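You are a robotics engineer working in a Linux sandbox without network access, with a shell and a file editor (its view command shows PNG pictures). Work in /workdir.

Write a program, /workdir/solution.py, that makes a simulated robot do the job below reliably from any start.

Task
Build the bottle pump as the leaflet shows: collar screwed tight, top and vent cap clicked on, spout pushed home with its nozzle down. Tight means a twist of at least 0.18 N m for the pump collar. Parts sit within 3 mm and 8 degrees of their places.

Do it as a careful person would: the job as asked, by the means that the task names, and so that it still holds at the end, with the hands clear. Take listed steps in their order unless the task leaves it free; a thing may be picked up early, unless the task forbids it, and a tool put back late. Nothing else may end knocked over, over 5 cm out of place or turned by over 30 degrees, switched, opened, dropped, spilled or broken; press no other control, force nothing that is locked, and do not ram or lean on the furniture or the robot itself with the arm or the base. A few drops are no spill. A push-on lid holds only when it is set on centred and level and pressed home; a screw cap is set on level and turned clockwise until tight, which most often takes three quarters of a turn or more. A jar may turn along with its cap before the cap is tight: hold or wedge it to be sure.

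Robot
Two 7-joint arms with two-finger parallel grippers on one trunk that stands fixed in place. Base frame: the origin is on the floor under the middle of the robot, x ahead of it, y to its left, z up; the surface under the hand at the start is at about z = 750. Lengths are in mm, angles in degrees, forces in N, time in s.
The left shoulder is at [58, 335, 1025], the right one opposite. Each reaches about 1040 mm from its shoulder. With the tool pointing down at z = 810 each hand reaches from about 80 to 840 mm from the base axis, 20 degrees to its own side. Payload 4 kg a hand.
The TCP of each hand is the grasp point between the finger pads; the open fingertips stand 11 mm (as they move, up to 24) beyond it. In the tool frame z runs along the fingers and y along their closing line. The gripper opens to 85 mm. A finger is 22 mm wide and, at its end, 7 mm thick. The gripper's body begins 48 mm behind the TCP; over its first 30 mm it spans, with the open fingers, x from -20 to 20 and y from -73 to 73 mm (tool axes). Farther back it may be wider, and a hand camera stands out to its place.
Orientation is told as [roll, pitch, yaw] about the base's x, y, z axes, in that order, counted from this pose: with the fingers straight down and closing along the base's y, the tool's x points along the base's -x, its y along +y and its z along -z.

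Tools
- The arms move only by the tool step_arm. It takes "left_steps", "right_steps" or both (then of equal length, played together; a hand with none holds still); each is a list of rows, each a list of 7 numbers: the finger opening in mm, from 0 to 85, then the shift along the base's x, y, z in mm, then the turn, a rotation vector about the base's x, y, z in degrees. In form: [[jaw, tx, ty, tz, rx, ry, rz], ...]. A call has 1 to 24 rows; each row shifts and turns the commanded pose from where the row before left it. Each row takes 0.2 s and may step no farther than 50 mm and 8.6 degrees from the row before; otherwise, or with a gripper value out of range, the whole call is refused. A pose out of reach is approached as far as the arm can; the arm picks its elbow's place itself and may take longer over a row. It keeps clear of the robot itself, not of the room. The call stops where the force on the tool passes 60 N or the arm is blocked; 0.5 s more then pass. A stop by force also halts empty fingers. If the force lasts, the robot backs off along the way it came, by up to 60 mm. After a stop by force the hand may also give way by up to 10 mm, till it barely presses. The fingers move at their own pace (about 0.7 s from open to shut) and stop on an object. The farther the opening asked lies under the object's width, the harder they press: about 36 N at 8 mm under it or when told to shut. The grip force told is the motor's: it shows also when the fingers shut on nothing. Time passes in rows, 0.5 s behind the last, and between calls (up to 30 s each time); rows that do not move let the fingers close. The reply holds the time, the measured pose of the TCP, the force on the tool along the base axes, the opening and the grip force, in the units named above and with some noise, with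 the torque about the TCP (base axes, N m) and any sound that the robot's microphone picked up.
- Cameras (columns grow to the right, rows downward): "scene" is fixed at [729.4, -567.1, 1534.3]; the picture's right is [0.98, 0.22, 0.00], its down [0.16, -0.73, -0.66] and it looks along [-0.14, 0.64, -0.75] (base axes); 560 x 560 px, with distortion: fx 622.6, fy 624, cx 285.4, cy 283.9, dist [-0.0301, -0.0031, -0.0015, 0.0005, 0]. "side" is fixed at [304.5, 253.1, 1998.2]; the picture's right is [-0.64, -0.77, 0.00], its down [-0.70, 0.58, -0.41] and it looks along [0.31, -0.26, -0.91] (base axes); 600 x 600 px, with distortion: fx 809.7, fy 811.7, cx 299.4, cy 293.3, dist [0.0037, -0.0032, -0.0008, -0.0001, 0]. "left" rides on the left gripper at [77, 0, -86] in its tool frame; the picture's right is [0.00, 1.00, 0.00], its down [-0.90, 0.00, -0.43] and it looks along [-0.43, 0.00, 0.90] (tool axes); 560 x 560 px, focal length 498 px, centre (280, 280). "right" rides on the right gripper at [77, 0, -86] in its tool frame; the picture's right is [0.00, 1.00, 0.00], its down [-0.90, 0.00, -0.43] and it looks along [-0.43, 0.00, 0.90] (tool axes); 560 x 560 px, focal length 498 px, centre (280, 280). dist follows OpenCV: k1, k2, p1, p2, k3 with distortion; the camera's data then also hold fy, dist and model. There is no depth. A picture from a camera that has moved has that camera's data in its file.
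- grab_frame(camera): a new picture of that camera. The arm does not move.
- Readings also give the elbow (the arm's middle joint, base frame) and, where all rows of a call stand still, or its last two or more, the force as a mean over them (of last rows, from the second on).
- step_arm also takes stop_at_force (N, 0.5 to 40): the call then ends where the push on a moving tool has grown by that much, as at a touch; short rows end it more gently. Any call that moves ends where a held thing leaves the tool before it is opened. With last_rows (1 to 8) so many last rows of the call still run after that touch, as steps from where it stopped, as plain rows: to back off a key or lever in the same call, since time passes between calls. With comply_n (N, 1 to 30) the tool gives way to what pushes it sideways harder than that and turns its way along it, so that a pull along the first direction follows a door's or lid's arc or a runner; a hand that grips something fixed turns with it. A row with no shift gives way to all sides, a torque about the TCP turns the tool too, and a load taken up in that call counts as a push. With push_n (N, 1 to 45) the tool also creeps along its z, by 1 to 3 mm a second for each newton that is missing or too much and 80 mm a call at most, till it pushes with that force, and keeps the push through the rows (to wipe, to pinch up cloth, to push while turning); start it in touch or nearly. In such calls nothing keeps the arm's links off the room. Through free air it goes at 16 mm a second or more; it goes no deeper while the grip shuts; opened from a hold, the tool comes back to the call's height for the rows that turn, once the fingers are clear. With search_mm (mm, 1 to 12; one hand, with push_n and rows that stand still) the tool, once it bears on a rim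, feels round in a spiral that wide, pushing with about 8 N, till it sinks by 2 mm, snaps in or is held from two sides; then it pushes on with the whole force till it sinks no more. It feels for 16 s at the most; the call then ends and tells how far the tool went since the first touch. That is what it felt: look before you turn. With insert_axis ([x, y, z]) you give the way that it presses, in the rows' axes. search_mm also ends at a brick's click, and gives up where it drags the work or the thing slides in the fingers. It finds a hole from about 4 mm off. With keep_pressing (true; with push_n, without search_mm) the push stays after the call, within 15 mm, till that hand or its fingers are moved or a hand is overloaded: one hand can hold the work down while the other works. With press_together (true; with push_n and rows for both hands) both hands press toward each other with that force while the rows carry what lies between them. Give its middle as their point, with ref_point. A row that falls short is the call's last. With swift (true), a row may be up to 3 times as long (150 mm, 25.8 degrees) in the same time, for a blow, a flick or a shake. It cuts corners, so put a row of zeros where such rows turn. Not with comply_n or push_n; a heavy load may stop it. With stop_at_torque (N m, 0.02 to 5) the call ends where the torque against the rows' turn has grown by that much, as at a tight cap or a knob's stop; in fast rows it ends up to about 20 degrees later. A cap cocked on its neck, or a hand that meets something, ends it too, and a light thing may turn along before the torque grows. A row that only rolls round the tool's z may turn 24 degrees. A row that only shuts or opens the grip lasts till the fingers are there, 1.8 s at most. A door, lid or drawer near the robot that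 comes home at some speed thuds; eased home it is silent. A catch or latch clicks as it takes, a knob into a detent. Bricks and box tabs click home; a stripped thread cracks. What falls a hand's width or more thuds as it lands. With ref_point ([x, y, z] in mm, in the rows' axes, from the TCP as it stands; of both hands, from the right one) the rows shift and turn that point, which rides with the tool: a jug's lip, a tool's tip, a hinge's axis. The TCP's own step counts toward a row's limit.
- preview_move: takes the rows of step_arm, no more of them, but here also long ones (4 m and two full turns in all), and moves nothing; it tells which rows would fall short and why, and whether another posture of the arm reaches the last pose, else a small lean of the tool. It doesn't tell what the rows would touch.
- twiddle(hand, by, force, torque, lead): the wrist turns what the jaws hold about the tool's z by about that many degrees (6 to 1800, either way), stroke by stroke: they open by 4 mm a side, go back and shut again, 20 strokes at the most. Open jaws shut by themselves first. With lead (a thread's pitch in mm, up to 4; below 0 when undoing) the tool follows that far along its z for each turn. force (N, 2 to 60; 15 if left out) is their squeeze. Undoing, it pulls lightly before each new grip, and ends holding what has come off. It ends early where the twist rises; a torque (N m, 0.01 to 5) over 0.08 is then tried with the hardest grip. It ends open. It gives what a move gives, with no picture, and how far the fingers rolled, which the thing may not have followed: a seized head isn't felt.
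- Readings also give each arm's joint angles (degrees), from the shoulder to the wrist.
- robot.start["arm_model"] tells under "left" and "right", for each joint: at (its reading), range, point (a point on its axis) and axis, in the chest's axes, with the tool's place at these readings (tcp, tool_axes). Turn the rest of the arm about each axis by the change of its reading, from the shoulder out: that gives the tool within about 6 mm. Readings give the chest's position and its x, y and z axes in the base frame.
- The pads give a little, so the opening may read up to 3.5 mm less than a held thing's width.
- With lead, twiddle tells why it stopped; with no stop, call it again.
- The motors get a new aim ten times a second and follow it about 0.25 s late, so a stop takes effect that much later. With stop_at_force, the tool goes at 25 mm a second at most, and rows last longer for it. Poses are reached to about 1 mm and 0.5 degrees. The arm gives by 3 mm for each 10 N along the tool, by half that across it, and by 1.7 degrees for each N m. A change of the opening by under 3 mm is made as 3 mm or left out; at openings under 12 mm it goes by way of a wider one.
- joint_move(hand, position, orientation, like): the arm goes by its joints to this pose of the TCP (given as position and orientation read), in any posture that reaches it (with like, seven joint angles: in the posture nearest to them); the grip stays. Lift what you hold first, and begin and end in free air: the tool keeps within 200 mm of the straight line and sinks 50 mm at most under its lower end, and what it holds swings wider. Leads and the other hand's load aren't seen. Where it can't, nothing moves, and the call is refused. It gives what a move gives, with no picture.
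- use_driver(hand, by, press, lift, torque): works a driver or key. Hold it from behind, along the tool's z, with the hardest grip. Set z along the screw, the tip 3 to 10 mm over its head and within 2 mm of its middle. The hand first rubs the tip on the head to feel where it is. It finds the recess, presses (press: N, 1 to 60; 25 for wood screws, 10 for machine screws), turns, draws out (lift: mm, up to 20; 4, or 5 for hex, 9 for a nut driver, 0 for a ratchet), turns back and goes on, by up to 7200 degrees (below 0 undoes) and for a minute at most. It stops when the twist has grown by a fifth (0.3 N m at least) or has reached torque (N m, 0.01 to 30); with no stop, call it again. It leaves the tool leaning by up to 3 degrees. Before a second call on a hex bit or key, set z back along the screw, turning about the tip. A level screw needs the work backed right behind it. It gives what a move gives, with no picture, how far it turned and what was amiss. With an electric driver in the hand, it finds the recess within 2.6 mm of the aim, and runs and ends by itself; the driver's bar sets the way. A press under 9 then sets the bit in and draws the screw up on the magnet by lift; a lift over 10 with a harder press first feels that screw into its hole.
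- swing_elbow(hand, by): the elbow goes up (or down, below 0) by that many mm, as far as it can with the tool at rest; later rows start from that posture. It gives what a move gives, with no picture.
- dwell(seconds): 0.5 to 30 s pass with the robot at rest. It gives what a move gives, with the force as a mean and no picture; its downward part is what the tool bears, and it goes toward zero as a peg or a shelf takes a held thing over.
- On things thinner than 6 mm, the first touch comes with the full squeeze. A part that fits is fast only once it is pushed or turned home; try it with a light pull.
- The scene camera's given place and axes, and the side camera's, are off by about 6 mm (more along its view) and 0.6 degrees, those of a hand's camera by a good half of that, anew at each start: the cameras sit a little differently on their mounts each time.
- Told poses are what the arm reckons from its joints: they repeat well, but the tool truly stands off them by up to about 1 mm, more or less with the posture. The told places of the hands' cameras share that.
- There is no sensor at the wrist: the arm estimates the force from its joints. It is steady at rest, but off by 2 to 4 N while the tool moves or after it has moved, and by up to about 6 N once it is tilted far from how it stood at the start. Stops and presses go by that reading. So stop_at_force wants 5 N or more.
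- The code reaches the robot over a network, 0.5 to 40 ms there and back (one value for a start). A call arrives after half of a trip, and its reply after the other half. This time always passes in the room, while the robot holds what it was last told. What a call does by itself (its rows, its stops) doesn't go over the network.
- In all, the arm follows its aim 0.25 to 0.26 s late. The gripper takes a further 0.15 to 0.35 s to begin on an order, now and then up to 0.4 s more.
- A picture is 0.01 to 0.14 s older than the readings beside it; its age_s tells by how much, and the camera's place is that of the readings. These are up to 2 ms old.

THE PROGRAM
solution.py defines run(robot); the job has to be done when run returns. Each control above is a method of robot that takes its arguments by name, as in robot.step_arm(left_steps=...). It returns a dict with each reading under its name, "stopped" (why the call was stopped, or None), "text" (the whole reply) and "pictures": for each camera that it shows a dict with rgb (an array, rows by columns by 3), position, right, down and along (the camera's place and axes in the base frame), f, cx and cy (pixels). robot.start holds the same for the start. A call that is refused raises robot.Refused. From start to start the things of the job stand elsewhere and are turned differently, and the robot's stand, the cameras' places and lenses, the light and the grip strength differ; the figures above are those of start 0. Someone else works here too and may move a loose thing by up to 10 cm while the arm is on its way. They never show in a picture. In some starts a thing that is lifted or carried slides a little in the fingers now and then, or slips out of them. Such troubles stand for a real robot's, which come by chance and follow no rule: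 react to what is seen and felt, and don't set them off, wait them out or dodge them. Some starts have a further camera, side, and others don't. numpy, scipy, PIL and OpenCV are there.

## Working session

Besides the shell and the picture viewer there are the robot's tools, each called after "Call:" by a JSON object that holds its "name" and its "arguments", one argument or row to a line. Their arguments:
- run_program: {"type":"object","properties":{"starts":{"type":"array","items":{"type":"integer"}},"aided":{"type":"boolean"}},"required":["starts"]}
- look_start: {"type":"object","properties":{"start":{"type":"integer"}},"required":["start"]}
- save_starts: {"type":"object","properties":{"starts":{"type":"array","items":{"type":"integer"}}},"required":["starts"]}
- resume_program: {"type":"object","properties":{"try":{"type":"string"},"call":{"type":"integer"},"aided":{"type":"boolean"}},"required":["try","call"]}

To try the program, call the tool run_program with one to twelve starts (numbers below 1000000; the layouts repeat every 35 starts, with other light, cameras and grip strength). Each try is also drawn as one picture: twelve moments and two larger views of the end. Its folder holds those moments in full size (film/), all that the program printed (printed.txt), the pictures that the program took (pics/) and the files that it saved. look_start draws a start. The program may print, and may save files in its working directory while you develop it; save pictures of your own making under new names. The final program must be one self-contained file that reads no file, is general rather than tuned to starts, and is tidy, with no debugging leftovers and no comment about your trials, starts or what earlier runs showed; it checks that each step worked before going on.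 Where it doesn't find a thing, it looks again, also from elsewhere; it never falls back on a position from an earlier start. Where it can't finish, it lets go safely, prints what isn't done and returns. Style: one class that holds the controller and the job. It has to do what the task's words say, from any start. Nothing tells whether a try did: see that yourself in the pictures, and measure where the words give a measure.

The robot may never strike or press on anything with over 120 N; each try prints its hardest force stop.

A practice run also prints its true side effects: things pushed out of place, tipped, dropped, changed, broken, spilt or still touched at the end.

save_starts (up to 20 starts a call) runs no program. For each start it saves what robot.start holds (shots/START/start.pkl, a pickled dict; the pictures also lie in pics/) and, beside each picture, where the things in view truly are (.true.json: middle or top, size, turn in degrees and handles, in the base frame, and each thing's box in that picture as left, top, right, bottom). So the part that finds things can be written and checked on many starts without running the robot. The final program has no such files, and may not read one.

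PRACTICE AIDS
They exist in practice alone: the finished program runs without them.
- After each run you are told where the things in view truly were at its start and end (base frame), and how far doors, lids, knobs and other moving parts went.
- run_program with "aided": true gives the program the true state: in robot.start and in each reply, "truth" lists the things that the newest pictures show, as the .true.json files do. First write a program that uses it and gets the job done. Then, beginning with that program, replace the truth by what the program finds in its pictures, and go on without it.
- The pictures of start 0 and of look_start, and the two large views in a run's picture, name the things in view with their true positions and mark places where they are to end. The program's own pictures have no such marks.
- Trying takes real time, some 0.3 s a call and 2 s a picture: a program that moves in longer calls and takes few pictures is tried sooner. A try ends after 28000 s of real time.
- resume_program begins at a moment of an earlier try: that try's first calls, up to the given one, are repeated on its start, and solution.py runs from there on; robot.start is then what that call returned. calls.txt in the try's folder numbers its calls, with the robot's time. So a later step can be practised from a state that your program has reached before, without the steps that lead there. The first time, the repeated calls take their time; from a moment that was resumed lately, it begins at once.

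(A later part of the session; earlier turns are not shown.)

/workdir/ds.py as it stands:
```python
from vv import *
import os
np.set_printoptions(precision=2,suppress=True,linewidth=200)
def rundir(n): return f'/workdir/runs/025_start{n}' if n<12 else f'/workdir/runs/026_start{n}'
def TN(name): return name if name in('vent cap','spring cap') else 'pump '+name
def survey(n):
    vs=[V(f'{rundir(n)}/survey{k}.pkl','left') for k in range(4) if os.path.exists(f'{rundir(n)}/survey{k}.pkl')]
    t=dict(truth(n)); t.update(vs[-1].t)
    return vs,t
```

```bash
cd /workdir && cat src/d_find.py
```

```text
# ------------------------------------------------------------ finding things

TINTS = {"grey": (-0.05, 0.01), "wood": (0.05, -0.28), "orange": (0.53, -0.67), "green": (-0.68, -0.44), "blue": (-0.41, 0.49)}
TWO_ENDED = ("vent cap", "valve", "spring cap", "bellows", "collar", "top")


def colour_map(view, colour):
    """From 0 to 1: how well each pixel suits a colour. "open" marks what the fingers leave in sight."""
    if colour not in view.maps:
        level = np.log(view.image + 8)
        tint = level[..., ::2] - level[..., 1:2]
        few, plain = tint[::8, ::8].reshape(-1, 1, 2), np.array([TINTS["grey"], TINTS["wood"]])
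        cast = np.zeros(2)
        for _ in range(3):
            nearest = np.argmin(((few - cast - plain) ** 2).sum(2), 1)
            cast = np.median(few[:, 0] - plain[nearest], axis=0)
        odds = {name: np.exp(-((tint - np.float32(cast + t)) ** 2).sum(2) / 0.04) + 1e-20 for name, t in TINTS.items()}
        total = sum(odds.values())
        maps = {name: odd / total for name, odd in odds.items()}
        light = level[..., 2] - np.median(level[..., 2])
        maps["white"] = maps["grey"] * np.clip(light / 0.45, 0, 1)
        maps["dark"] = maps["grey"] * np.clip(-light / 0.55, 0, 1)
        size = int(1.6 * view.f / max(view.camera[2, 3] - TABLE - 40, 60)) * 2 + 3
        disc = cv2.getStructuringElement(cv2.MORPH_ELLIPSE, (size, size))
        thin = cv2.morphologyEx(level[..., 2], cv2.MORPH_CLOSE, disc) - cv2.morphologyEx(level[..., 2], cv2.MORPH_OPEN, disc)
        maps["wire"] = (maps["grey"] + maps["wood"]) * np.clip((thin - np.median(thin)) / 0.25, 0, 1)
        maps["open"] = np.ones(light.shape, np.float32)
        for solid in view.blockers[0][0]:
            corners = project(view, apply(view.tool, solid_points(solid, 999)))
            cv2.fillConvexPoly(maps["open"], cv2.convexHull(corners.astype(np.int32)), 0)
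        maps["open"] = cv2.erode(maps["open"], np.ones((25, 25)))
        view.maps.update(maps)
    return view.maps[colour]


def colour_share(view, name, T, blockers):
    """How well the picture has the part's colour where it would show at pose T."""
    points = apply(T, surface(name, 3.0)[0])
    uv = project(view, points)
    keep = in_frame(view, uv) & ~hidden(points, view.camera[:3, 3], [(SHAPES[name], T), *view.blockers, *blockers])
    return sample(colour_map(view, SHAPES[name][0].colour), uv[keep]).sum() / max(keep.sum(), 1)


def colour_layer(views, grid, colour, height):
    """A colour map merged from several views on a level grid."""
    total, count = 0, 0
    for view in views:
        K = np.array([[view.f, 0, view.centre[0]], [0, view.f, view.centre[1]], [0, 0, 1]])
        H = K @ inverse(view.camera)[:3] @ [[grid.cell, 0, grid.low[0]], [0, grid.cell, grid.low[1]], [0, 0, height], [0, 0, 1]]
        values, seen = (cv2.warpPerspective(colour_map(view, key), H, grid.size, flags=cv2.INTER_LINEAR | cv2.WARP_INVERSE_MAP)
                        for key in (colour, "open"))
        seen *= H[2, 0] * np.arange(grid.size[0]) + H[2, 1] * np.arange(grid.size[1])[:, None] + H[2, 2] > 0
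        total, count = total + values * seen, count + seen
    return total / np.maximum(count, 0.5)


def make_grid(low, high, cell):
    return Record(low=np.array(low, float), cell=cell, size=tuple(int(n) for n in (np.array(high) - low) / cell + 1))


def cells_of(grid, points):
    """Row and column indices of the points, held within the grid."""
    cells = np.clip(np.round((points[:, :2] - grid.low) / grid.cell).astype(int), 0, np.array(grid.size) - 1)
    return cells[:, 1], cells[:, 0]


def colour_kernels(points, colours, cell):
    """Seen from above: each colour, its mean height, and a kernel that weighs its patches against their surroundings."""
    reach = (int(np.abs(points[:, :2]).max() / cell) + 6) * cell
    grid = make_grid((-reach, -reach), (reach + 0.1, reach + 0.1), cell)
    order = np.argsort(points[:, 2])
    uppermost = np.full(grid.size, -1)
    uppermost[cells_of(grid, points[order])] = order
    for colour in np.unique(colours):
        patch = (uppermost >= 0) & (colours[uppermost] == colour)
        if patch.sum() > 3:
            distance = cv2.distanceTransform(np.uint8(~patch), cv2.DIST_L2, 3)
            halo = (distance > 1.5) & (distance < 4.5)
            yield colour, points[uppermost[patch], 2].mean(), np.float32(patch / patch.sum() - halo / halo.sum())


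def colour_matches(views, grid, cloud, attitudes, taken, peaks, floor=TABLE + 2):
    """(score, pose) pairs, best first, for coloured points resting on the floor in one of the attitudes.

    Nothing is looked for where there are taken points.
    """
    blocked = np.zeros(grid.size[::-1], np.uint8)
    blocked[cells_of(grid, taken)] = 1
    free = cv2.dilate(blocked, np.ones((3, 3))) == 0
    layer = lru_cache(None)(lambda colour, height: colour_layer(views, grid, colour, height))
    found = []
    for R in attitudes:
        points = cloud[0] @ R.T
        foot = np.r_[points[:, :2].mean(0), points[:, 2].min() - floor]
        score = free * np.mean([cv2.filter2D(layer(colour, 5 * round(height / 5)), -1, kernel, borderType=cv2.BORDER_CONSTANT)
                                for colour, height, kernel in colour_kernels(points - foot, cloud[1], grid.cell)], axis=0)
        for _ in range(peaks):
            _, best, _, at = cv2.minMaxLoc(score)
            found.append((best, pose(np.r_[grid.low + grid.cell * np.array(at), 0] - foot, R)))
            cv2.circle(score, at, int(12 / grid.cell), -1, -1)
    return sorted(found, key=lambda pair: -pair[0])


def cloud_of(places, gap=2.0):
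    """Surface points of the things at their places."""
    return np.vstack([np.zeros((0, 3))] + [apply(T, surface(name, gap)[0]) for name, T in places.items()])


def middle(name):
    points = surface(name)[0]
    return (points.min(0) + points.max(0)) / 2


def stands(T):
    return angle(T[:3, 2], Z) < 35


def flipped(name, T):
    """The part in the same place with its ends swapped."""
    return T @ pose(2 * middle(name)[2] * Z, turn(X * 180))


def fit_part(views, name, T, leeway, axes, pivot, blockers=()):
    """As fit, about a pivot in the base frame; the spring's wire may begin anywhere round its axis."""
    guesses = [T @ pose(R=turn(Z * spin)) for spin in range(0, 360, 60 if name == "spring" else 360)]
    return max((fit(views, SHAPES[name], guess, leeway, axes, apply(inverse(guess), pivot), blockers) for guess in guesses),
               key=lambda pair: pair[1])


def refine(views, name, T, extras=()):
    """The pose near T of a loose part, and its support; extras are solids fitted to the part."""
    tilt = 8 if abs(T[2, 2]) < 0.5 else 3
    turns = (20, 4, 6) if name == "spout" else (tilt, tilt, {"body": 2 * tilt, "spring": 60}.get(name, 0))
    return fit(views, SHAPES[name] + list(extras), T, (4, 4, 4, *turns), T[:3, :3], middle(name))


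def settled(views, name, T, tray):
    """The part's pose near T: flat on the table or in the tray, unless the views show it leaning on the tray's edge."""
    T, support = refine(views, name, T)
    if name == "spout" or not stands(T):
        return T
    beyond = 0 if tray is None else (np.abs(apply(inverse(tray), T[:3, 3])[:2]) - SHAPES["tray"][0].high[:2]).max()
    lift, centre = middle(name)[2] * Z, apply(T, middle(name)[2] * Z)
    sight = unit(centre - views[-1].camera[:3, 3])
    centre += sight * (TABLE + TRAY_FLOOR * (beyond < 0) + lift[2] - centre[2]) / sight[2]
    flat = pose(centre - lift, swing(T[:3, 2], Z) @ T[:3, :3])
    flat, flat_support = fit_part(views, name, flat, [2, 2, 0, 0, 0, 6], np.eye(3), centre)
    note("flat", name, support, flat_support, "beyond %.0f" % beyond, T=flat)
    return T if abs(beyond) < PARTS[name].width / 2 + 12 and support > flat_support + 0.04 else flat


def find_furniture(views):
    """The places of the tray and of the leaflet, as far as the views show them."""
    grid, places = make_grid(*WORKSPACE, 5), {}
    headings = [turn(Z * yaw) for yaw in range(-180, 0, 2)]
    score, T = colour_matches(views, grid, surface("tray", 4.5), headings, cloud_of({}), 1, TABLE)[0]
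    if score > 0.4:
        T, _ = fit(views, SHAPES["tray"][1:5], T, [3, 3, 0, 0, 0, 1])
        ends = [(fit(views, SHAPES["tray"][5:], T @ end, [2, 2, 2, 0, 0, 0])[1], T @ end) for end in (pose(), pose(R=turn(Z * 180)))]
        places["tray"] = max(ends, key=lambda pair: pair[0])[1]
    strips = np.array(list(product(range(-208, 209, 4), range(-18, 19, 4), [0])), float)
    colours = np.where(strips[:, 1] > 0, "grey", "wood")
    near_tray = np.vstack([cloud_of(places, 4.5) + (x, y, 0) for x, y in product((-20, 20), repeat=2)])
    score, T = colour_matches(views, grid, (strips, colours), headings[25:66], near_tray, 1, TABLE)[0]
    if score > 0.25:
        places["leaflet"] = fit(views, SHAPES["leaflet"], T, [3, 3, 0, 0, 0, 1])[0]
    return places


def attitudes(name, lying=False):
    """The ways in which a part may rest: as it is laid out, or else on its side."""
    round_about = [turn(Z * yaw) for yaw in range(0, 360, 10)]
    if name == "spout":
        return [R @ turn(X * roll) for R in round_about for roll in (0, 60, 95, 120, -60, -95, -120)]
    if name == "body":
        return [R @ turn(Y * 97) @ turn(Z * spin) for R in round_about for spin in (90, -90)] if lying else round_about
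    return [R @ turn(Y * 90) for R in round_about[:18]] if lying else [np.eye(3)]


def taken_by(places, name):
    """Points of the things among which a part cannot be."""
    return cloud_of({key: T for key, T in places.items() if key not in ("tray", name)})


def find_part(views, grid, name, ways, taken, floor=TABLE + 2, extras=(), either_end=False):
    """The likeliest (merit, pose) of a part that rests on the grid in one of these ways, away from the taken points."""
    matches = colour_matches(views, grid, painted_points(SHAPES[name] + list(extras)), ways, taken, 4, floor)
    results = []
    for score, T in matches[:4]:
        if score > 0.5 * matches[0][0] or not results:
            for guess in [T, flipped(name, T)][:1 + either_end]:
                found, support = refine(views, name, guess, extras)
                results.append((np.sqrt(max(score, 0)) * support ** 2 * (0.9 if found[2, 2] < -0.7 else 1), found))
    return max(results, key=lambda pair: pair[0])


def find_stray(views, grid, name, taken, extras=()):
    """The likeliest (merit, pose) of a part that may have fallen any way up."""
    return max((find_part(views, grid, name, attitudes(name, lying), taken, extras=extras, either_end=name in TWO_ENDED)
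                for lying in [False, True][:1 + (name != "spout")]), key=lambda pair: pair[0])


def grid_around(name, T):
    points = apply(T, surface(name)[0])
    return make_grid(points.min(0)[:2] - 25, points.max(0)[:2] + 25, 2)


def find_again(views, name, T, taken):
    """(merit, pose) of a part that is expected to rest as at T."""
    return find_part(views, grid_around(name, T), name, [T[:3, :3]], taken, apply(T, surface(name)[0])[:, 2].min())


# ------------------------------------------------------------------ planning

WRIST, NEAREST, REACH = 310, 280, 726
HAND_BOXES = [box(low, high, "dark") for low, high in (((-20, -45, -80), (20, 45, -48)), ((-45, -45, -310), (45, 45, -80)),
                                                       ((58, -22, -108), (96, 22, -68)), ((0, -45, -190), (96, 45, -140)),
                                                       ((-70, -35, -140), (0, 35, -110)))]


def part(width, tips, band, seat=(0, 0, 0), press=6, slack=3.5):
    """width: between the pads; tips: of the fingers, and band: the middle of what they can hold, above its foot;
    seat: of its foot on the body, met within slack when it is pressed down."""
    return Record(width=width, tips=tips, band=band, seat=np.array(seat, float), press=press, slack=slack)


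PARTS = {
    "body": part(50, 72, 82),
    "top": part(52, 4, 8, (0, 0, 133.4), press=20, slack=1),
    "collar": part(58, 4, 8, (0, 0, 90), slack=1.5),
    "bellows": part(42, 24, 32, (0, 0, 84), press=11),
    "valve": part(14, 18, 25, (0, 0, 78)),
    "vent cap": part(16, 3, 9, PEG, press=16, slack=1),
    "spout": part(12, 0, 0),
    "spring cap": part(30, 4, 10, (0, 0, 112)),
    "spring": part(28.4, 19, 24, (0, 0, 78), slack=5),
}
SCREWED, PITCH = 81, 3
PLUG = 25


@lru_cache(None)
def hand_points(opening):
    return np.vstack([solid_points(solid, 15) for solid in finger_shape(opening) + HAND_BOXES])


def clearance(tool, opening, points):
    """The least gap between the hand and the points or the table."""
    q = apply(inverse(tool), points)
    gaps = [np.linalg.norm(np.maximum(np.maximum(b.low - q, q - b.high), 0), axis=1).min(initial=99)
            for b in finger_shape(opening) + HAND_BOXES]
    return min(*gaps, apply(tool, hand_points(opening))[:, 2].min() - TABLE)


def grip_pose(tips, R, width):
    """The tool's pose with the middle of the fingertips at a point."""
    return pose(tips - R[:, 2] * fingertip(width), R)


def camera_pose(target, R, distance):
    """The tool's pose with its camera facing a point."""
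    return pose(target - R @ (np.array([77, 0, -86]) + distance * np.array([-0.43, 0, 0.903])), R)


def standing_grasps(name, T):
    """(cost, tool pose) of grasps from above, along the part's axis or leaning from it."""
    spec, axis = PARTS[name], T[:3, 2]
    for lean in (0, 8, -8, 16, -16, 24, -24, 32, 40):
        for extra in (0, 4):
            height = spec.tips + 11 * abs(np.sin(np.radians(lean))) + extra
            for yaw in range(0, 360, 15):
                R = swing(Z, axis) @ tool_axes(yaw, lean)
                yield abs(lean) / 8 + (lean < 0) / 2 + extra / 2, grip_pose(T[:3, 3] + axis * height, R, spec.width)


def resting(name, R, spot):
    """The pose of a part that rests on the table in attitude R, its middle over the spot."""
    return pose(np.r_[spot - (R @ middle(name))[:2], TABLE - (surface(name, 4.0)[0] @ R[2]).min()], R)


def pitched(held, pitch):
    """The attitude of a held part that is stood upright and then pitched about the fingers' closing line."""
    axis = held[:3, 2]
    across = unit(Y - axis * axis[1])
    return turn(Y * pitch) @ np.array([np.cross(across, axis), across, axis]) @ held[:3, :3]


def fallen_grasps(name, T):
    """Grasps of a part on its side or its head; the cheap ones can set it down a quarter turn nearer to upright."""
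    spec, lying = PARTS[name], abs(T[2, 2]) < 0.7
    for yaw, lean in product(bearing(T[:3, 2]) + np.arange(0, 360, 180 if lying else 30), (-40, -33, -26, -13, 0, 13, 26, 50, 57, 64)):
        R = tool_axes(yaw, lean)
        for depth, aside in product((3, 6, 10), (0, -4, 4, -7, 7)):
            G = grip_pose(apply(T, Z * spec.band) + R[:, 2] * depth + R[:, 0] * aside, R, spec.width)
            held = inverse(G) @ T
            lowest = max(apply(resting(name, pitched(held, pitch), (0, 0)) @ inverse(held), hand_points(spec.width + 11))[:, 2].min()
                         for pitch in ([0] if lying else [90, -90]))
            yield (15 if lowest < TABLE + 3 else 0) + abs(aside) / 4 + (10 - depth) / 3, G


def spout_grasps(T):
    """Grasps across the tube; those near its middle, with the camera over the nozzle end, can put it in directly."""
    along = T[:3, 0]
    level = swing(unit(along * [1, 1, 0]), along)
    for flip, lean, roll in product((0, 180), (0, -10, 10, -20, 20, -30, 30), (0, 8, -8, 16, -16, 28, -28)):
        R = level @ tool_axes(bearing(along) + 180 + flip, lean, roll)
        for x, depth in product((58, 50, 68, 77, 43, 11), (11, 7, 4, 1)):
            regrasp = flip > 0 or lean > 0 or x < 50
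            cost = 7 * regrasp + abs(lean) / 8 + abs(roll) / 10 + min(abs(x - 58) / 10, 2) + (11 - depth) / 3
            yield cost, grip_pose(apply(T, (x, 0, 0)) + R[:, 2] * depth, R, PARTS["spout"].width)


def between(start, goal, pace=40.0, long_way=False):
    """Poses along the straight line; the tool swings to its new direction while it twists about it."""
    A, B = start[:3, :3], goal[:3, :3]
    tilt = turn_of(swing(A[:, 2], B[:, 2]))
    twist = turn_of((turn(tilt) @ A).T @ B)[2]
    twist -= long_way * 360 * np.sign(twist)
    shift = goal[:3, 3] - start[:3, 3]
    n = int(max(np.linalg.norm(shift) / pace, (np.linalg.norm(tilt) + abs(twist)) / min(8.0, pace))) + 1
    return [pose(start[:3, 3] + shift * k, turn(tilt * k) @ A @ turn(Z * twist * k)) for k in np.linspace(0, 1, n + 1)]


def steps_through(poses, pace=40.0):
    """(shift, turn) steps that lead through the poses."""
    fine = poses[:1] + [T for a, b in zip(poses, poses[1:]) if not np.allclose(a, b) for T in between(a, b, pace)[1:]]
    return [(b[:3, 3] - a[:3, 3], turn_of(b[:3, :3] @ a[:3, :3].T)) for a, b in zip(fine, fine[1:])]


def lifted(poses, carried, obstacles, low):
    """The poses raised till the carried points pass over the obstacles; if low, they also sink where there is room."""
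    grid = make_grid(*WORKSPACE, 6)
    heights = np.full(grid.size[::-1], TABLE, np.float32)
    np.maximum.at(heights, cells_of(grid, obstacles), obstacles[:, 2])
    heights = cv2.dilate(heights, np.ones((7, 7))) + (12 if low else 18)
    needs = np.array([(heights[cells_of(grid, c)] - c[:, 2]).max() for c in (apply(T, carried) for T in poses)])
    ends = [0, -1] if low else slice(None)
    needs[ends] = np.maximum(needs[ends], 0)
    apart = np.abs(np.subtract.outer(np.arange(len(poses)), np.arange(len(poses))))
    return [shifted(T, Z * lift) for T, lift in zip(poses, (needs - apart * (25 if low else 12)).max(1))]
```

```bash
cd /workdir && cat src/a_geom.py src/b_shapes.py src/c_vision.py src/z_run.py
```

```text
"""Builds the bottle pump with two arms, guided by the cameras on the hands."""
from contextlib import suppress
from functools import lru_cache, partial
from heapq import heapify, heappop, heappush
from itertools import product
from types import SimpleNamespace as Record

import cv2
import numpy as np
from scipy.optimize import least_squares
from scipy.spatial.transform import Rotation

X, Y, Z = np.eye(3)
DOWN = np.diag([-1.0, 1.0, -1.0])
TABLE = 750.2
WORKSPACE = ((200, -550), (1000, 650))


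# ------------------------------------------------------------------ geometry

def unit(v):
    return v / (np.linalg.norm(v, axis=-1, keepdims=True) + 1e-12)


def turn(vector):
    """Rotation matrix of a rotation vector in degrees."""
    return cv2.Rodrigues(np.radians(np.asarray(vector, float)))[0]


def turn_of(R):
    return Rotation.from_matrix(R).as_rotvec(degrees=True)


def angle(a, b):
    return np.degrees(np.arccos(np.clip(unit(a) @ unit(b), -1, 1)))


def swing(a, b):
    """The least rotation that takes direction a to direction b."""
    return turn(unit(np.cross(a, b)) * angle(a, b))


def bearing(v):
    return np.degrees(np.arctan2(v[1], v[0]))


def wrap(degrees):
    return (degrees + 180) % 360 - 180


def pose(t=(0, 0, 0), R=np.eye(3)):
    T = np.eye(4)
    T[:3, :3], T[:3, 3] = R, t
    return T


def inverse(T):
    return pose(-T[:3, :3].T @ T[:3, 3], T[:3, :3].T)


def apply(T, points):
    return np.asarray(points, float) @ T[:3, :3].T + T[:3, 3]


def shifted(T, by):
    return pose(T[:3, 3] + by, T[:3, :3])


def upright(T):
    """The pose stood straight on the table."""
    return pose(np.r_[T[:2, 3], TABLE], turn(Z * bearing(T[:3, 0])))


def tool_axes(yaw, lean=0.0, roll=0.0):
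    """Fingers down and the camera toward -x, then rolled, leaned about the closing line and yawed."""
    return turn(Z * yaw) @ turn(Y * lean) @ turn(X * roll) @ DOWN


def fingertip(opening):
    """How far the fingertips stand beyond the TCP; the fingers swing on 57 mm links."""
    return np.sqrt(57.15 ** 2 - (opening / 2 - 5) ** 2) - 32.6


# -------------------------------------------------------------------- shapes
# A shape is a list of solids (turned profiles and boxes), each with its own frame and colour.

CELL = 0.2


def turned(profile, colour, frame=pose(), ends=True):
    """Solid of revolution about z; the closed (r, z) profile runs counter-clockwise."""
    p = np.array(profile, float)
    low = np.array([0, p[:, 1].min() - 1])
    size = ((p.max(0) + 1 - low) / CELL).astype(int) + 2
    grid = np.zeros(size[::-1], np.uint8)
    cv2.fillPoly(grid, [np.round((p - low) / CELL * 16).astype(np.int32)], 1, shift=4)
    grid = cv2.erode(grid, np.ones((3, 3), np.uint8)).astype(bool)
    return Record(profile=p, low=low, grid=grid, colour=colour, frame=frame, ends=ends, wire=None)


def rod(radius, z0, z1, colour, frame=pose(), ends=True):
    return turned([(0, z0), (radius, z0), (radius, z1), (0, z1)], colour, frame, ends)


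def box(low, high, colour, frame=pose()):
    return Record(profile=None, low=np.minimum(low, high), high=np.maximum(low, high), colour=colour, frame=frame, wire=None)


def coil():
    """The spring: a tube to the fingers, seven turns of wire to the eye."""
    solid = turned([(12.5, 0), (14.2, 0), (14.2, 40), (12.5, 40)], "wire")
    t = np.linspace(0, 7, 421)
    solid.wire = np.c_[13.3 * np.cos(2 * np.pi * t), 13.3 * np.sin(2 * np.pi * t),
                       np.interp(t, [0, 1, 6, 7], [0.6, 2.1, 37.9, 39.4])]
    solid.grid[:] = False
    return solid


def contains(solid, points):
    q = apply(inverse(solid.frame), points)
    if solid.profile is None:
        return np.all((q > solid.low + CELL) & (q < solid.high - CELL), axis=-1)
    rows, cols = solid.grid.shape
    i = np.clip((q[..., 2] - solid.low[1]) / CELL + 0.5, 0, rows - 1).astype(int)
    j = np.minimum(np.hypot(q[..., 0], q[..., 1]) / CELL + 0.5, cols - 1).astype(int)
    return solid.grid[i, j]


def solid_edges(solid, eye, gap):
    """Points and tangents on the outlines and sharp creases that a solid shows to the eye."""
    points, tangents = [np.zeros((0, 3))], [np.zeros((0, 3))]

    def line(a, b):
        n = int(np.linalg.norm(b - a) / gap)
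        points.append(a + np.outer((np.arange(n) + 0.5) / max(n, 1), b - a))
        tangents.append(np.tile(unit(b - a), (n, 1)))

    eye = apply(inverse(solid.frame), eye)
    if solid.wire is not None:
        every = slice(None, None, int(gap) + 1)
        middle, run = solid.wire[every], unit(np.gradient(solid.wire, axis=0))[every]
        points += [middle + s * unit(np.cross(run, eye - middle)) for s in (-0.8, 0.8)]
        tangents += [run, run]
    elif solid.profile is None:
        for k in range(3):
            for first in (solid.low, solid.high):
                for second in (solid.low, solid.high):
                    a = np.roll([solid.low[k], first[(k + 1) % 3], second[(k + 2) % 3]], k).astype(float)
                    line(a, a + np.eye(3)[k] * (solid.high - solid.low)[k])
    else:
        p = solid.profile
        run = unit(np.roll(p, -1, 0) - p)
        normal = np.c_[run[:, 1], -run[:, 0]]
        rho, phi = np.hypot(eye[0], eye[1]) + 1e-9, np.arctan2(eye[1], eye[0])
        for k, (r, z) in enumerate(p):
            if r == 0:
                continue
            if solid.ends:
                th = np.linspace(0, 2 * np.pi, int(2 * np.pi * r / gap) + 6, endpoint=False)
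                before, after = (n[0] * (rho * np.cos(th - phi) - r) + n[1] * (eye[2] - z) > 0
                                 for n in (normal[k - 1], normal[k]))
                th = th[(before != after) | (before & after & (run[k - 1] @ run[k] < 0.72))]
                points.append(np.c_[r * np.cos(th), r * np.sin(th), np.full(len(th), z)])
                tangents.append(np.c_[-np.sin(th), np.cos(th), np.zeros(len(th))])
            if normal[k, 0] > 0.1:
                c = (r - normal[k, 1] * (eye[2] - z) / normal[k, 0]) / rho
                if abs(c) < 1:
                    for th in (phi + np.arccos(c), phi - np.arccos(c)):
                        line(*(np.array([a * np.cos(th), a * np.sin(th), b]) for a, b in (p[k], p[(k + 1) % len(p)])))
    return apply(solid.frame, np.vstack(points)), np.vstack(tangents) @ solid.frame[:3, :3].T


def solid_points(solid, gap):
    """Points all over the surface of a solid."""
    if solid.profile is None:
        spans = [np.linspace(a, b, int((b - a) / gap) + 2) for a, b in zip(solid.low, solid.high)]
        return apply(solid.frame, np.stack(np.meshgrid(*spans), -1).reshape(-1, 3))
    rings = []
    for a, b in zip(solid.profile, np.roll(solid.profile, -1, 0)):
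        for r, z in np.linspace(a, b, int(np.linalg.norm(b - a) / gap) + 1, endpoint=False):
            th = np.linspace(0, 2 * np.pi, int(2 * np.pi * r / gap) + 1, endpoint=False)
            rings.append(np.c_[r * np.cos(th), r * np.sin(th), np.full(len(th), z)])
    return apply(solid.frame, np.vstack(rings))


def painted_points(shape, gap=2.0):
    """Surface points of a shape, and their colours."""
    clouds = [solid_points(solid, gap) for solid in shape]
    return np.vstack(clouds), np.repeat([solid.colour for solid in shape], [len(c) for c in clouds])


@lru_cache(None)
def surface(name, gap=2.0):
    return painted_points(SHAPES[name], gap)


@lru_cache(None)
def finger_shape(opening):
    """The two pads first, then boxes round the fingers and knuckles behind them."""
    a, tip = opening / 2, fingertip(opening)
    return [box((-w, s * (a + y0), tip - z0), (w, s * (a + y1), tip - z1), "dark")
            for w, y0, y1, z0, z1 in ((11, 0, 7.5, 37.5, 0), (8, 7, 15, 40, 5), (14, 2, 24, 48, 35), (20, 2, 45, 75, 42))
            for s in (-1, 1)]


def spout_shape():
    """The plug's end is the origin; the tube runs along x and the nozzle points along -z."""
    along_x = pose(R=turn(Y * 90))
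    bend = [np.array([91 + 11.5 * np.sin(a), 0, 11.5 * (np.cos(a) - 1)]) for a in np.radians([0, 30, 60, 90])]
    return ([rod(5.9, 0, 91, "white", along_x), rod(9, 25, 31, "blue", along_x),
             turned([(0, -34), (5.5, -34), (7.5, -29), (7.5, -19.5), (0, -19.5)], "blue", pose((102.5, 0, 0))),
             rod(5.9, -20, -11.5, "white", pose((102.5, 0, 0)), False)]
            + [rod(5.9, -1, np.linalg.norm(b - a) + 1, "white", pose(a, swing(Z, b - a)), False)
               for a, b in zip(bend, bend[1:])])


OUTLET = pose((50.1, 0, 58))
TRAY_FLOOR = 4.8
PEG = np.array([-44.0, 0.0, 58.0])
SHAPES = {
    "body": [turned([(0, 40), (25, 40), (25, 92), (22.4, 92), (21.4, 91), (21.4, 78), (11, 78), (11, 88), (8.4, 88),
                     (7.4, 87), (7.4, 66), (0, 66)], "white"),
             turned([(0, 0), (35.9, 0), (33, 30), (25, 40), (0, 40)], "blue"),
             turned([(6.4, -27), (9.4, -27), (9.4, 0), (8.2, 0), (6.4, -1.8)], "white", OUTLET @ pose(R=turn(Y * 90))),
             box((-52.4, -8.6, 46.6), (-22, 8.6, 57.6), "white"),
             rod(4, 0, 7, "white", pose(PEG))],
    "vent cap": [turned([(0, 9), (4.2, 9), (4.2, 0), (8, 0), (8, 15.5), (6.5, 18), (0, 18)], "orange")],
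    "valve": [turned([(0, 0), (5, 0), (7, 2), (7, 11.3), (4.9, 11.3), (4.9, 20.5), (7, 20.5), (7, 31), (6, 32), (0, 32)], "green")],
    "spring": [coil()],
    "spring cap": [turned([(0, 0), (9.8, 0), (11.3, 1.5), (11.3, 6), (15, 6), (15, 14.2), (13.5, 16), (0, 16)], "dark")],
    "bellows": [turned([(0, 48), (17, 48), (17, 0), (21, 0), (21, 6), (24.5, 6), (24.5, 9), (20.5, 9), (21, 48.5),
                        (20, 50.5), (8, 50.5), (8, 56.5), (6.8, 57.7), (0, 57.7)], "white")],
    "collar": [turned([(25.5, 0), (29, 0), (29, 16.6), (27.6, 18), (22.3, 18), (22.3, 15), (25.5, 15)], "blue")],
    "top": [turned([(0, 0), (26, 0), (26, 16), (24.8, 19.5), (22.3, 23), (12, 23.8), (0, 24)], "blue")],
    "spout": spout_shape(),
    "tray": [box((-260, -120, 0), (260, 120, TRAY_FLOOR), "grey")]
            + [box((-246, s * 117, 0), (246, s * 120, 9.7), "grey") for s in (-1, 1)]
            + [box((s * 257, -106, 0), (s * 260, 106, 9.7), "grey") for s in (-1, 1)]
            + [box((x - 3.5, 59.5, 0), (x + 3.5, 83, 45.7), "grey") for x in (-207, -140)]
            + [turned([(7.3, 0), (11.5, 0), (11.5, 17), (7.3, 17)], "grey", pose((-205, -75, 0)))],
    "leaflet": [box((-210, 0, 0), (210, 1, 328), "white", pose(R=turn(X * -36)))],
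}


# -------------------------------------------------------------------- vision

def make_view(picture, mount, tool, opening):
    """A hand camera's picture with its pose (corrected by mount), edge maps and the fingers in front of it."""
    told = pose(picture["position"], np.array([picture["right"], picture["down"], picture["along"]]).T)
    image = cv2.GaussianBlur(picture["rgb"].astype(np.float32), (0, 0), 0.7)
    image *= 100 / max(np.median(image), 10)
    return Record(image=image, camera=told @ mount, f=picture["f"], centre=np.array([picture["cx"], picture["cy"]]) - 0.5,
                  tool=tool, blockers=[(finger_shape(round(opening, 1)), tool)], maps={})


def project(view, points):
    q = (points - view.camera[:3, 3]) @ view.camera[:3, :3]
    return view.centre + view.f * q[..., :2] / np.maximum(q[..., 2:], 1)


def in_frame(view, uv, margin=3):
    return np.all((uv > margin) & (uv < np.array(view.image.shape[1::-1]) - 1 - margin), axis=-1)


def sample(image, uv):
    flat = uv.reshape(-1, 2).astype(np.float32)
    n = len(flat)
    flat = np.vstack([flat, np.zeros((-n % 1024 + 1024, 2), np.float32)]).reshape(-1, 1024, 2)
    out = cv2.remap(image, flat, None, cv2.INTER_LINEAR, borderMode=cv2.BORDER_REPLICATE)
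    return out.reshape(-1, *image.shape[2:])[:n].reshape(*uv.shape[:-1], *image.shape[2:])


def hidden(points, eye, blockers):
    """Which points have one of the (shape, pose) blockers between them and the eye."""
    steps = np.r_[np.arange(0.6, 6, 0.6), np.arange(6, 100, 1.5)]
    rays = points[:, None] + unit(eye - points)[:, None] * steps[:, None]
    result = np.zeros(len(points), bool)
    for shape, T in blockers:
        local = apply(inverse(T), rays)
        for solid in shape:
            result |= contains(solid, local).any(1)
    return result


def visible_edges(view, shape, T, pixels=5.0, blockers=()):
    """Edge points of a shape at pose T that the view sees, in the shape's frame, and their picture normals."""
    eye = view.camera[:3, 3]
    gap = pixels * np.linalg.norm(eye - T[:3, 3]) / view.f
    found = [solid_edges(solid, apply(inverse(T), eye), gap) for solid in shape]
    points, tangents = (np.vstack(part) for part in zip(*found))
    world = apply(T, points)
    uv = project(view, world)
    along = project(view, apply(T, points + 0.1 * tangents)) - uv
    keep = in_frame(view, uv)
    keep[keep] = ~hidden(world[keep], eye, [(shape, T)] + view.blockers + list(blockers))
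    return points[keep], unit(along[keep])[:, ::-1] * [1, -1]


def edge_map(view, blur):
    """Colour structure tensor of the picture, relative to the local brightness."""
    if blur not in view.maps:
        level = np.log(cv2.GaussianBlur(view.image, (0, 0), 0.8) + 12)
        gx, gy = (cv2.Sobel(level, cv2.CV_32F, *d, scale=1 / 8) for d in ((1, 0), (0, 1)))
        tensor = np.dstack([(gx * gx).sum(2), (gx * gy).sum(2), (gy * gy).sum(2)])
        size = np.sqrt(tensor[..., 0] + tensor[..., 2])
        floor = max(3 * np.median(size), 0.02)
        tensor /= (size ** 2 + floor ** 2)[..., None]
        view.maps[blur] = cv2.GaussianBlur(np.dstack([tensor[..., 0] - tensor[..., 2], 2 * tensor[..., 1]]), (0, 0), blur)
    return view.maps[blur]


def edge_agreement(view, uv, normals, blur):
    """From -1 to 1: how clearly the picture has edges at these places, lying across these normals."""
    m = sample(edge_map(view, blur), uv)
    return (m[..., 0] * (normals[:, 0] ** 2 - normals[:, 1] ** 2) + m[..., 1] * 2 * normals[:, 0] * normals[:, 1]) * in_frame(view, uv)


def moved(T, p, axes, centre):
    """T shifted by p[:3] along the axes and turned by p[3:] about them, round the centre."""
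    R = turn(axes @ p[3:])
    return pose(centre - R @ centre + axes @ p[:3], R) @ T


def hunt(views, shape, T, leeway, axes, centre, blockers):
    """A random search, from blurred to sharp, for the pose near T at which the edges agree best."""
    random, scale = np.random.default_rng(0), views[-1].f / np.linalg.norm(centre - views[-1].camera[:3, 3])
    mean, scatter, found = np.zeros(6), np.diag(leeway), T
    for blur in (1.8, 1.4, 1.1, 0.8, 0.6, 0.5):
        tries = mean + random.normal(size=(400, 6)) @ scatter
        turns = Rotation.from_rotvec(tries[:, 3:] @ axes.T, degrees=True).as_matrix().transpose(0, 2, 1)
        score, count = 0, 1e-9
        for view in views:
            points, normals = visible_edges(view, shape, found, 8, blockers)
            points = (apply(T, points) - centre) @ turns + (centre + tries[:, :3] @ axes.T)[:, None]
            score += edge_agreement(view, project(view, points), normals, max(round(blur * scale), 1.2)).sum(1)
            count += len(normals)
        best = tries[np.argsort(0.002 * ((tries / (leeway + 1e-6)) ** 2).sum(1) - score / count)[:30]]
        mean = best.mean(0)
        scatter, found = np.linalg.qr((best - mean) / 4.5)[1], moved(T, mean, axes, centre)
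    return found


def nearest_edges(view, uv, normals, reach):
    """For each place: the offset along its normal to the likeliest edge, and how strong that is (0 to 1)."""
    offsets = np.arange(-reach - 1, reach + 1.01, 0.5)
    lines = uv[:, None] + normals[:, None] * offsets[:, None]
    side = normals[:, None, ::-1] * [1, -1]
    profile = sum(sample(view.image, lines + k * side) for k in (-1.5, 0, 1.5)) / 3
    slope = np.linalg.norm(profile[:, 2:] - profile[:, :-2], axis=2) / (profile.mean((1, 2))[:, None] + 15)
    a, b, c = slope[:, :-2], slope[:, 1:-1], slope[:, 2:]
    strength = b ** 2 / (b ** 2 + 0.05 ** 2) * (b >= a) * (b > c)
    k = np.argmax(strength * np.sqrt(b) * np.exp(-0.5 * (offsets[2:-2] / (0.7 * reach)) ** 2), axis=1)
    a, b, c, strength = (v[np.arange(len(uv)), k] for v in (a, b, c, strength))
    return offsets[2:-2][k] + 0.25 * np.clip((a - c) / np.minimum(a - 2 * b + c, -1e-9), -1, 1), strength


def adjust(groups, spread, reaches=(5, 4, 3, 2, 2)):
    """Robust least squares of model edges against picture edges.

    Each group is (view, shape, place, blockers); place(p) gives the shape's pose for parameters p, which
    have the prior spreads given. Returns p and the share of the model's edges that the pictures bear out.
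    """
    spread = np.maximum(np.asarray(spread, float), 1e-6)
    p, support = np.zeros(len(spread)), 0.0
    for reach in reaches:
        rows, gaps, strengths = [], [], []
        for view, shape, place, blockers in groups:
            points, normals = visible_edges(view, shape, place(p), blockers=blockers)
            uv = project(view, apply(place(p), points))
            gap, strength = nearest_edges(view, uv, normals, reach)
            rows.append(np.stack([((project(view, apply(place(p + 0.01 * e), points)) - uv) * normals).sum(1) / 0.01
                                  for e in np.eye(len(p))], 1))
            gaps.append(gap)
            strengths.append(strength)
        J, gap, strength = np.vstack(rows), np.concatenate(gaps), np.concatenate(strengths)
        if len(gap) < 12:
            return p, 0.0
        step = np.zeros(len(p))
        for scale in (reach, reach / 2, reach / 3, reach / 3):
            weight = 0.5 * strength / (1 + ((gap - J @ step) / scale) ** 2) ** 2
            step = np.linalg.solve(J.T * weight @ J + np.diag(spread ** -2), J.T * weight @ gap - p / spread ** 2)
        p = p + step
        support = np.mean(strength * np.exp(-0.5 * (gap - J @ step) ** 2))
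    return p, support


def fit(views, shape, T, leeway, axes=np.eye(3), pivot=(0, 0, 0), blockers=()):
    """The pose near T that suits the pictures best, and their support for it.

    leeway: the likely shifts along the axes (mm) and turns about them (degrees); pivot: in the shape's frame.
    """
    leeway = np.array(leeway, float)
    T = hunt(views, shape, T, leeway, axes, apply(T, pivot), blockers)
    place = partial(moved, T, axes=axes, centre=apply(T, pivot))
    p, support = adjust([(view, shape, place, blockers) for view in views], np.minimum(leeway, 5))
    return place(p), support


def fit_mount(views, shape, T):
    """The correction of the camera's mount, the shape's pose and the support, from views of it standing near T."""
    told, mark = [view.camera for view in views], Z * 70
    seen = [project(view, apply(fit([view], shape, T, [7, 7, 4, 0, 0, 3])[0], mark)) for view in views]

    def misfit(p):
        gaps = [project(view, apply(T, mark) + np.r_[p[3:], 0] - view.camera[:3, :3] @ p[:3]) - uv for view, uv in zip(views, seen)]
        return np.r_[np.concatenate(gaps) / 2, p / 5]

    p = least_squares(misfit, np.zeros(5), loss="soft_l1").x
    mount, T = pose(p[:3]), shifted(T, np.r_[p[3:], 0])
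    for reach in (7, 5, 4, 3, 2, 2):
        def place(p, view, k):
            shown = pose(T[:3, 3] + p[6:9] + p[10 + 3 * k:13 + 3 * k], turn(Z * p[9]) @ T[:3, :3])
            return view.camera @ inverse(pose(p[:3], turn(p[3:6]))) @ inverse(view.camera) @ shown

        for view, camera in zip(views, told):
            view.camera = camera @ mount
        groups = [(view, shape, partial(place, view=view, k=k), ()) for k, view in enumerate(views)]
        p, support = adjust(groups, [3] * 3 + [0.15] * 3 + [3, 3, 0, 3] + [0.15] * 3 * len(views), (reach,))
        mount = mount @ pose(p[:3], turn(p[3:6]))
        T = pose(T[:3, 3] + p[6:9], turn(Z * p[9]) @ T[:3, :3])
    return mount, T, support


def run(robot):
    PumpBuilder(robot).build()
```

```bash
cd /workdir && cat dv.py ed.py py && ls runs | tail -20 && ./lg 033 10 | tail -40
```

```text
from ds import *
def D(run,start,k):
    d=pk(glob.glob(f'/workdir/runs/*{run}_start{start}')[0]+f'/p{k:03d}.pkl'); p=d['p']; p['rgb']=cv2.imdecode(p['rgb'],1); h=d['hand']
    v=make_view(p,d['mount'][h],toolpose(d['l'],h),d['l'][h+'_gripper_width']); v.rgb=p['rgb']; v.l=d['l']; v.t=d['tr']; v.places=d['places']; v.fitted=d['fitted']; v.load=d['load']; v.hand=h
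    return v
def pumpshape(fitted):
    shape=list(SHAPES['body'])
    for name,T in fitted.items(): shape+=[Record(**{**vars(s),'frame':T@s.frame}) for s in SHAPES[name] if name!='spring']
    return shape
def full(v,size=560,pump=True):
    it=[]
    if pump and 'body' in v.places: it.append((pumpshape(v.fitted),v.places['body']))
    if v.load: it.append((SHAPES[v.load['name']],v.tool@v.load['pose']))
    try: return overlay(v,it,size/560,560,(280,280),7)
    except Exception: return cv2.resize(br(v.rgb),(size,size))
import re
class Ed:
    def __init__(s,p): s.p='/workdir/src/'+p; s.s=open(s.p).read()
    def rep(s,a,b):
        assert s.s.count(a)==1,(s.s.count(a),a)
        s.s=s.s.replace(a,b)
    def method(s,name,new):
        m=re.search(r'    def '+name+r'\(.*?(?=\n    def |\n    # ----|\Z)',s.s,re.S); assert m,name
        s.s=s.s[:m.start()]+(new.rstrip('\n')+'\n' if new else '')+s.s[m.end()+(not new):]
    def func(s,name,new):
        m=re.search(r'^def '+name+r'\(.*?(?=\n\n\n|\n*\Z)',s.s,re.S|re.M); assert m,name
        s.s=s.s[:m.start()]+new.rstrip('\n')+s.s[m.end():]
    def save(s): open(s.p,'w').write(s.s)
#!/bin/bash
cd /workdir; PYTHONPATH=$PYTHONPATH:/workdir python3 "$@"
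026_start22
026_start23
027_start1
028_start1
029_start1
030_start1
030_start2
031_start2
031_start3
031_start4
031_start5
032_start3
032_start4
032_start5
033_start10
033_start3
033_start6
033_start7
033_start8
033_start9
[143 p25 176s] both vent cap err [-1.1 0.5 0.2] tilt 0/0
[144 p25 176s] choose left cost 2.5 gap 3.0 yaw 180 tilt 0
[152 p25 186s] grip vent cap 16.00 19.40 short -0.1
[154 p25 187s] choose left cost 0.4 gap 3.4 yaw 87 tilt 0
[158 p26 192s] load vent cap 0.86 [0.6 0.8 0.1] err [-0.5 0.1 -0.1] tilt 1/0
[158 p26 192s] pump body 0.79 err [-1.5 -0. 0.2] tilt 0/0
[160 p26 197s] MOVED pump body [11. 49. 0.] to [424. 47. 796.] tilt 0 yaw -95.00 -94.00
[161 p26 200s] MOVED pump body [11. 46. 0.] to [435. 93. 796.] tilt 0 yaw -94.00 -94.00
[162 p26 202s] steady 0.00 [-46.9, 91.0, -63.4, 126.1, 3.1, 2.3, 104.7]
[166 p26 209s] TROUBLE the right hand missed the pump
[167 p26 209s] choose left cost 0.4 gap 3.3 yaw 87 tilt 1
[171 p27 210s] load vent cap 0.85 [-0.2 0.5 -0. ] err [-1. 0.9 -0.3] tilt 0/1
[171 p27 210s] pump body 0.12 err [-27.4 -96.1 0.2] tilt 0/0
[171 p27 210s] TROUBLE the pump is not where it stood
[172 p27 210s] choose left cost 2.4 gap 3.0 yaw 180 tilt 1
[174 p27 214s] MOVED pump body [6. 17. 0.] to [441. 110. 796.] tilt 0 yaw -94.00 -90.00
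[174 p27 214s] stop stopped in row 8 (left hand): the force on the tool passed its limit at 79 N (the readings are from after the 
[176 p27 216s] laid vent cap 87.90 ([838.0, 857.0], -17.0)
[178 p27 218s] MOVED vent cap [-95. -21. -416.] to [77. 53. 149.] tilt 180 yaw -25.00 -83.00
[178 p27 218s] heard thud
[188 p29 228s] search body 0.37 err [-1.2 0. 0.3] tilt 0/0
[188 p29 228s] TROUBLE there is no way to take hold of the vent cap
[196 p31 265s] search vent cap 0.01 err [172. -1.7 623. ] tilt 88/180
[208 p34 277s] search vent cap 0.00 err [740.5 128. 609.3] tilt 1/180
[220 p37 290s] search vent cap 0.01 err [164.5 -36.9 613. ] tilt 6/180
[234 p40 307s] search vent cap 0.00 err [825.5 -185.5 611.9] tilt 100/180
[246 p43 320s] search vent cap 0.01 err [167.2 -315.8 611.4] tilt 81/180
[246 p43 320s] TROUBLE the vent cap is nowhere to be seen
[256 p45 332s] search vent cap 0.01 err [172.8 -25.4 623.7] tilt 90/180
[268 p48 344s] search vent cap 0.00 err [818.6 -207.4 607.1] tilt 79/180
[280 p51 357s] search vent cap 0.01 err [164.4 -67.5 614.8] tilt 4/180
[294 p54 375s] search vent cap 0.00 err [826.1 -185.5 621.5] tilt 76/180
[306 p57 389s] search vent cap 0.03 err [165.7 -269.7 612. ] tilt 71/180
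[306 p57 389s] TROUBLE the vent cap is nowhere to be seen
[316 p59 402s] search vent cap 0.02 err [162.2 49. 618.2] tilt 90/180
[328 p62 414s] search vent cap 0.00 err [817.4 -206.1 608.6] tilt 8/180
[340 p65 428s] search vent cap 0.01 err [162.8 -43.1 613.3] tilt 3/180
[354 p68 446s] search vent cap 0.00 err [616.7 -262.1 609.4] tilt 75/180
[366 p71 460s] search vent cap 0.01 err [168.2 -314.2 615.6] tilt 100/180
[366 p71 460s] TROUBLE the vent cap is nowhere to be seen
```

```bash
cd /workdir && ./lg 033 9 'STEP put the bellows' 'STEP put the collar' ; ./lg 033 3 'STEP push'
```

```text
[246 p34 290s] STEP put the bellows on
[247 p34 290s] choose left cost 1.0 gap 5.5 yaw 150 tilt 9
[251 p35 294s] inspect bellows 0.39 err [0.3 -1.9 2.5] tilt 0/0
[255 p36 297s] inspect bellows 0.23 err [0.3 -1.7 1.8] tilt 0/0
[255 p36 297s] flat bellows 0.71 0.55 beyond -71 err [0. -1.4 -0.1] tilt 0/0
[255 p36 297s] both bellows err [0. -1.4 -0.1] tilt 0/0
[256 p36 297s] choose left cost 1.0 gap 5.5 yaw 150 tilt 8
[260 p36 304s] grip bellows 42.10 31.00 short 0.2
[262 p36 305s] choose left cost 0.0 gap 6.0 yaw 134 tilt 8
[264 p36 308s] stop stopped in row 9 (left hand): the held thing left the tool; the commanded pose is now the measured one
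[264 p36 308s] TROUBLE the bellows has left the fingers
[272 p38 314s] search bellows 0.36 err [-0.1 -0.6 -0.1] tilt 0/0
[273 p38 314s] choose left cost 0.0 gap 5.5 yaw 150 tilt 0
[277 p39 321s] inspect bellows 0.39 err [0.5 -1.4 2. ] tilt 1/0
[281 p40 325s] inspect bellows 0.32 err [0.2 -1.3 1.4] tilt 1/0
[281 p40 325s] flat bellows 0.71 0.59 beyond -91 err [-0.2 -0.8 -0.1] tilt 0/0
[281 p40 325s] both bellows err [-0.2 -0.8 -0.1] tilt 0/0
[282 p40 325s] choose left cost 0.0 gap 5.5 yaw 150 tilt 0
[288 p40 336s] grip bellows 41.70 24.60 short -0.2
[290 p40 336s] choose left cost 0.0 gap 5.9 yaw 135 tilt 0
[292 p40 342s] MOVED pump body [-15. -1. 0.] to [416. -2. 796.] tilt 0 yaw 85.00 94.00
[295 p41 343s] load bellows 0.23 [0. -1.2 -0.1] err [-11.6 14.2 8.8] tilt 2/36
[295 p41 343s] pump body 0.33 err [10.5 -2.9 0.2] tilt 0/0
[295 p41 343s] TROUBLE the pump is not where it stood
[296 p41 343s] choose left cost 0.0 gap 23.7 yaw 180 tilt 0
[300 p41 352s] laid bellows 10.80 ([743.0, 827.0], 97.0)
[312 p43 363s] search body 0.32 err [-0.8 -0.7 -0.1] tilt 0/0
[313 p43 363s] choose left cost 0.0 gap 5.6 yaw 165 tilt 1
[317 p44 374s] inspect bellows 0.21 err [-0.4 -1.1 0.1] tilt 98/96
[321 p45 379s] inspect bellows 0.18 err [-0.5 -1.1 -0.8] tilt 94/96
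[321 p45 379s] both bellows err [0. -1.2 -0.1] tilt 94/96
[326 p45 386s] choose right cost 1.8 gap 5.5 yaw -3 tilt 40
[331 p46 393s] inspect bellows 0.37 err [-3. 1. 0.1] tilt 94/96
[335 p47 398s] inspect bellows 0.33 err [-1.9 0.9 -0. ] tilt 95/96
[335 p47 398s] both bellows err [-2.5 0.9 0.1] tilt 94/96
[338 p47 398s] choose right cost 1.9 gap 5.5 yaw -3 tilt 40
[342 p47 407s] grip bellows 41.30 24.80 short 0.5
[345 p48 409s] load bellows 0.73 [-0.6 0.2 1. ] err [-1.2 1.2 -0.1] tilt 95/95
[346 p48 409s] choose right cost 0.0 gap 18.1 yaw -120 tilt 55
[349 p48 417s] laid bellows 0.70 ([750.0, 808.0], -16.0)
[354 p48 424s] choose left cost 0.0 gap 5.5 yaw 165 tilt 0
[358 p49 427s] inspect bellows 0.37 err [0.6 -0.9 1.1] tilt 0/0
[362 p50 432s] inspect bellows 0.29 err [0.8 -1.5 0.5] tilt 1/0
[362 p50 432s] flat bellows 0.62 0.61 beyond 195 err [0.4 -1.2 0. ] tilt 0/0
[362 p50 432s] both bellows err [0.4 -1.2 0. ] tilt 0/0
[363 p50 432s] choose left cost 0.0 gap 5.5 yaw 165 tilt 0
[369 p50 443s] grip bellows 42.10 31.10 short -0.6
[371 p50 444s] choose left cost 0.0 gap 6.0 yaw 141 tilt 0
[375 p51 449s] load bellows 0.57 [-0.3 1.2 0.9] err [-0.9 -1.4 -0.9] tilt 1/0
[375 p51 449s] pump body 0.75 err [-0.6 -1.2 0.2] tilt 0/0
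[379 p51 458s] down bellows gap 6.5 [-0.2 -0.3 2. ] ([840.0, 899.0], -40.0)
[384 p52 461s] load bellows 0.58 [0.1 0.2 -0. ] err [-0.8 -1. -0.8] tilt 1/0
[384 p52 461s] pump body 0.77 err [-0.2 -1.6 0.2] tilt 0/0
[391 p52 472s] down bellows gap -0.2 [-0.2 -0.6 1. ] ([834.0, 892.0], -40.0)
[397 p53 476s] pump body 0.78 err [-0.1 -1.1 0.2] tilt 0/0
[397 p53 476s] seat bellows 0.66 0.29 [-0.2 0. 0.8] 0 err [-0.2 -1. 0.8] tilt 0/0
[397 p53 476s] STEP put the collar on
[479 p53 650s] STEP push the spout home, nozzle down
[480 p53 650s] choose left cost 10.1 gap 5.6 yaw 172 tilt 9
[484 p54 659s] inspect spout 0.42 err [0.6 1.8 1.9] tilt 95/97
[488 p55 662s] inspect spout 0.39 err [1. 1.4 2.2] tilt 94/97
[488 p55 662s] both spout err [0.4 1.5 0.7] tilt 94/97
[489 p55 662s] choose left cost 10.1 gap 5.6 yaw 172 tilt 8
[494 p55 672s] grip spout 11.90 30.30 short 0.6
[495 p55 673s] TROUBLE there is no place to set the spout down
[495 p55 673s] TROUBLE there is no place to set the spout down
[497 p55 680s] laid spout 3.90 ([749.0, 788.0], 172.0)
[502 p55 686s] choose left cost 10.3 gap 3.9 yaw 172 tilt 8
[506 p56 695s] inspect spout 0.39 err [2. 2. 2.7] tilt 94/97
[510 p57 697s] inspect spout 0.31 err [2.7 1.3 3.3] tilt 95/97
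[510 p57 697s] both spout err [1.1 1.6 1.2] tilt 95/97
[511 p57 697s] choose left cost 10.1 gap 5.6 yaw 172 tilt 8
[517 p57 708s] grip spout 11.90 29.30 short -0.2
[518 p57 708s] TROUBLE there is no place to set the spout down
[518 p57 708s] TROUBLE there is no place to set the spout down
[520 p57 715s] laid spout 4.70 ([749.0, 787.0], 172.0)
[525 p57 721s] choose left cost 10.3 gap 3.9 yaw 172 tilt 8
[529 p58 729s] inspect spout 0.36 err [1.3 2. 2.7] tilt 95/97
[533 p59 733s] inspect spout 0.30 err [1. 1.6 4. ] tilt 101/97
[533 p59 733s] both spout err [0.2 1.5 0.5] tilt 95/97
[534 p59 733s] choose left cost 10.1 gap 5.3 yaw 172 tilt 8
[539 p59 743s] grip spout 11.90 29.10 short 0.0
[540 p59 744s] TROUBLE there is no place to set the spout down
[540 p59 744s] TROUBLE there is no place to set the spout down
[542 p59 750s] laid spout 4.30 ([749.0, 788.0], 172.0)
```

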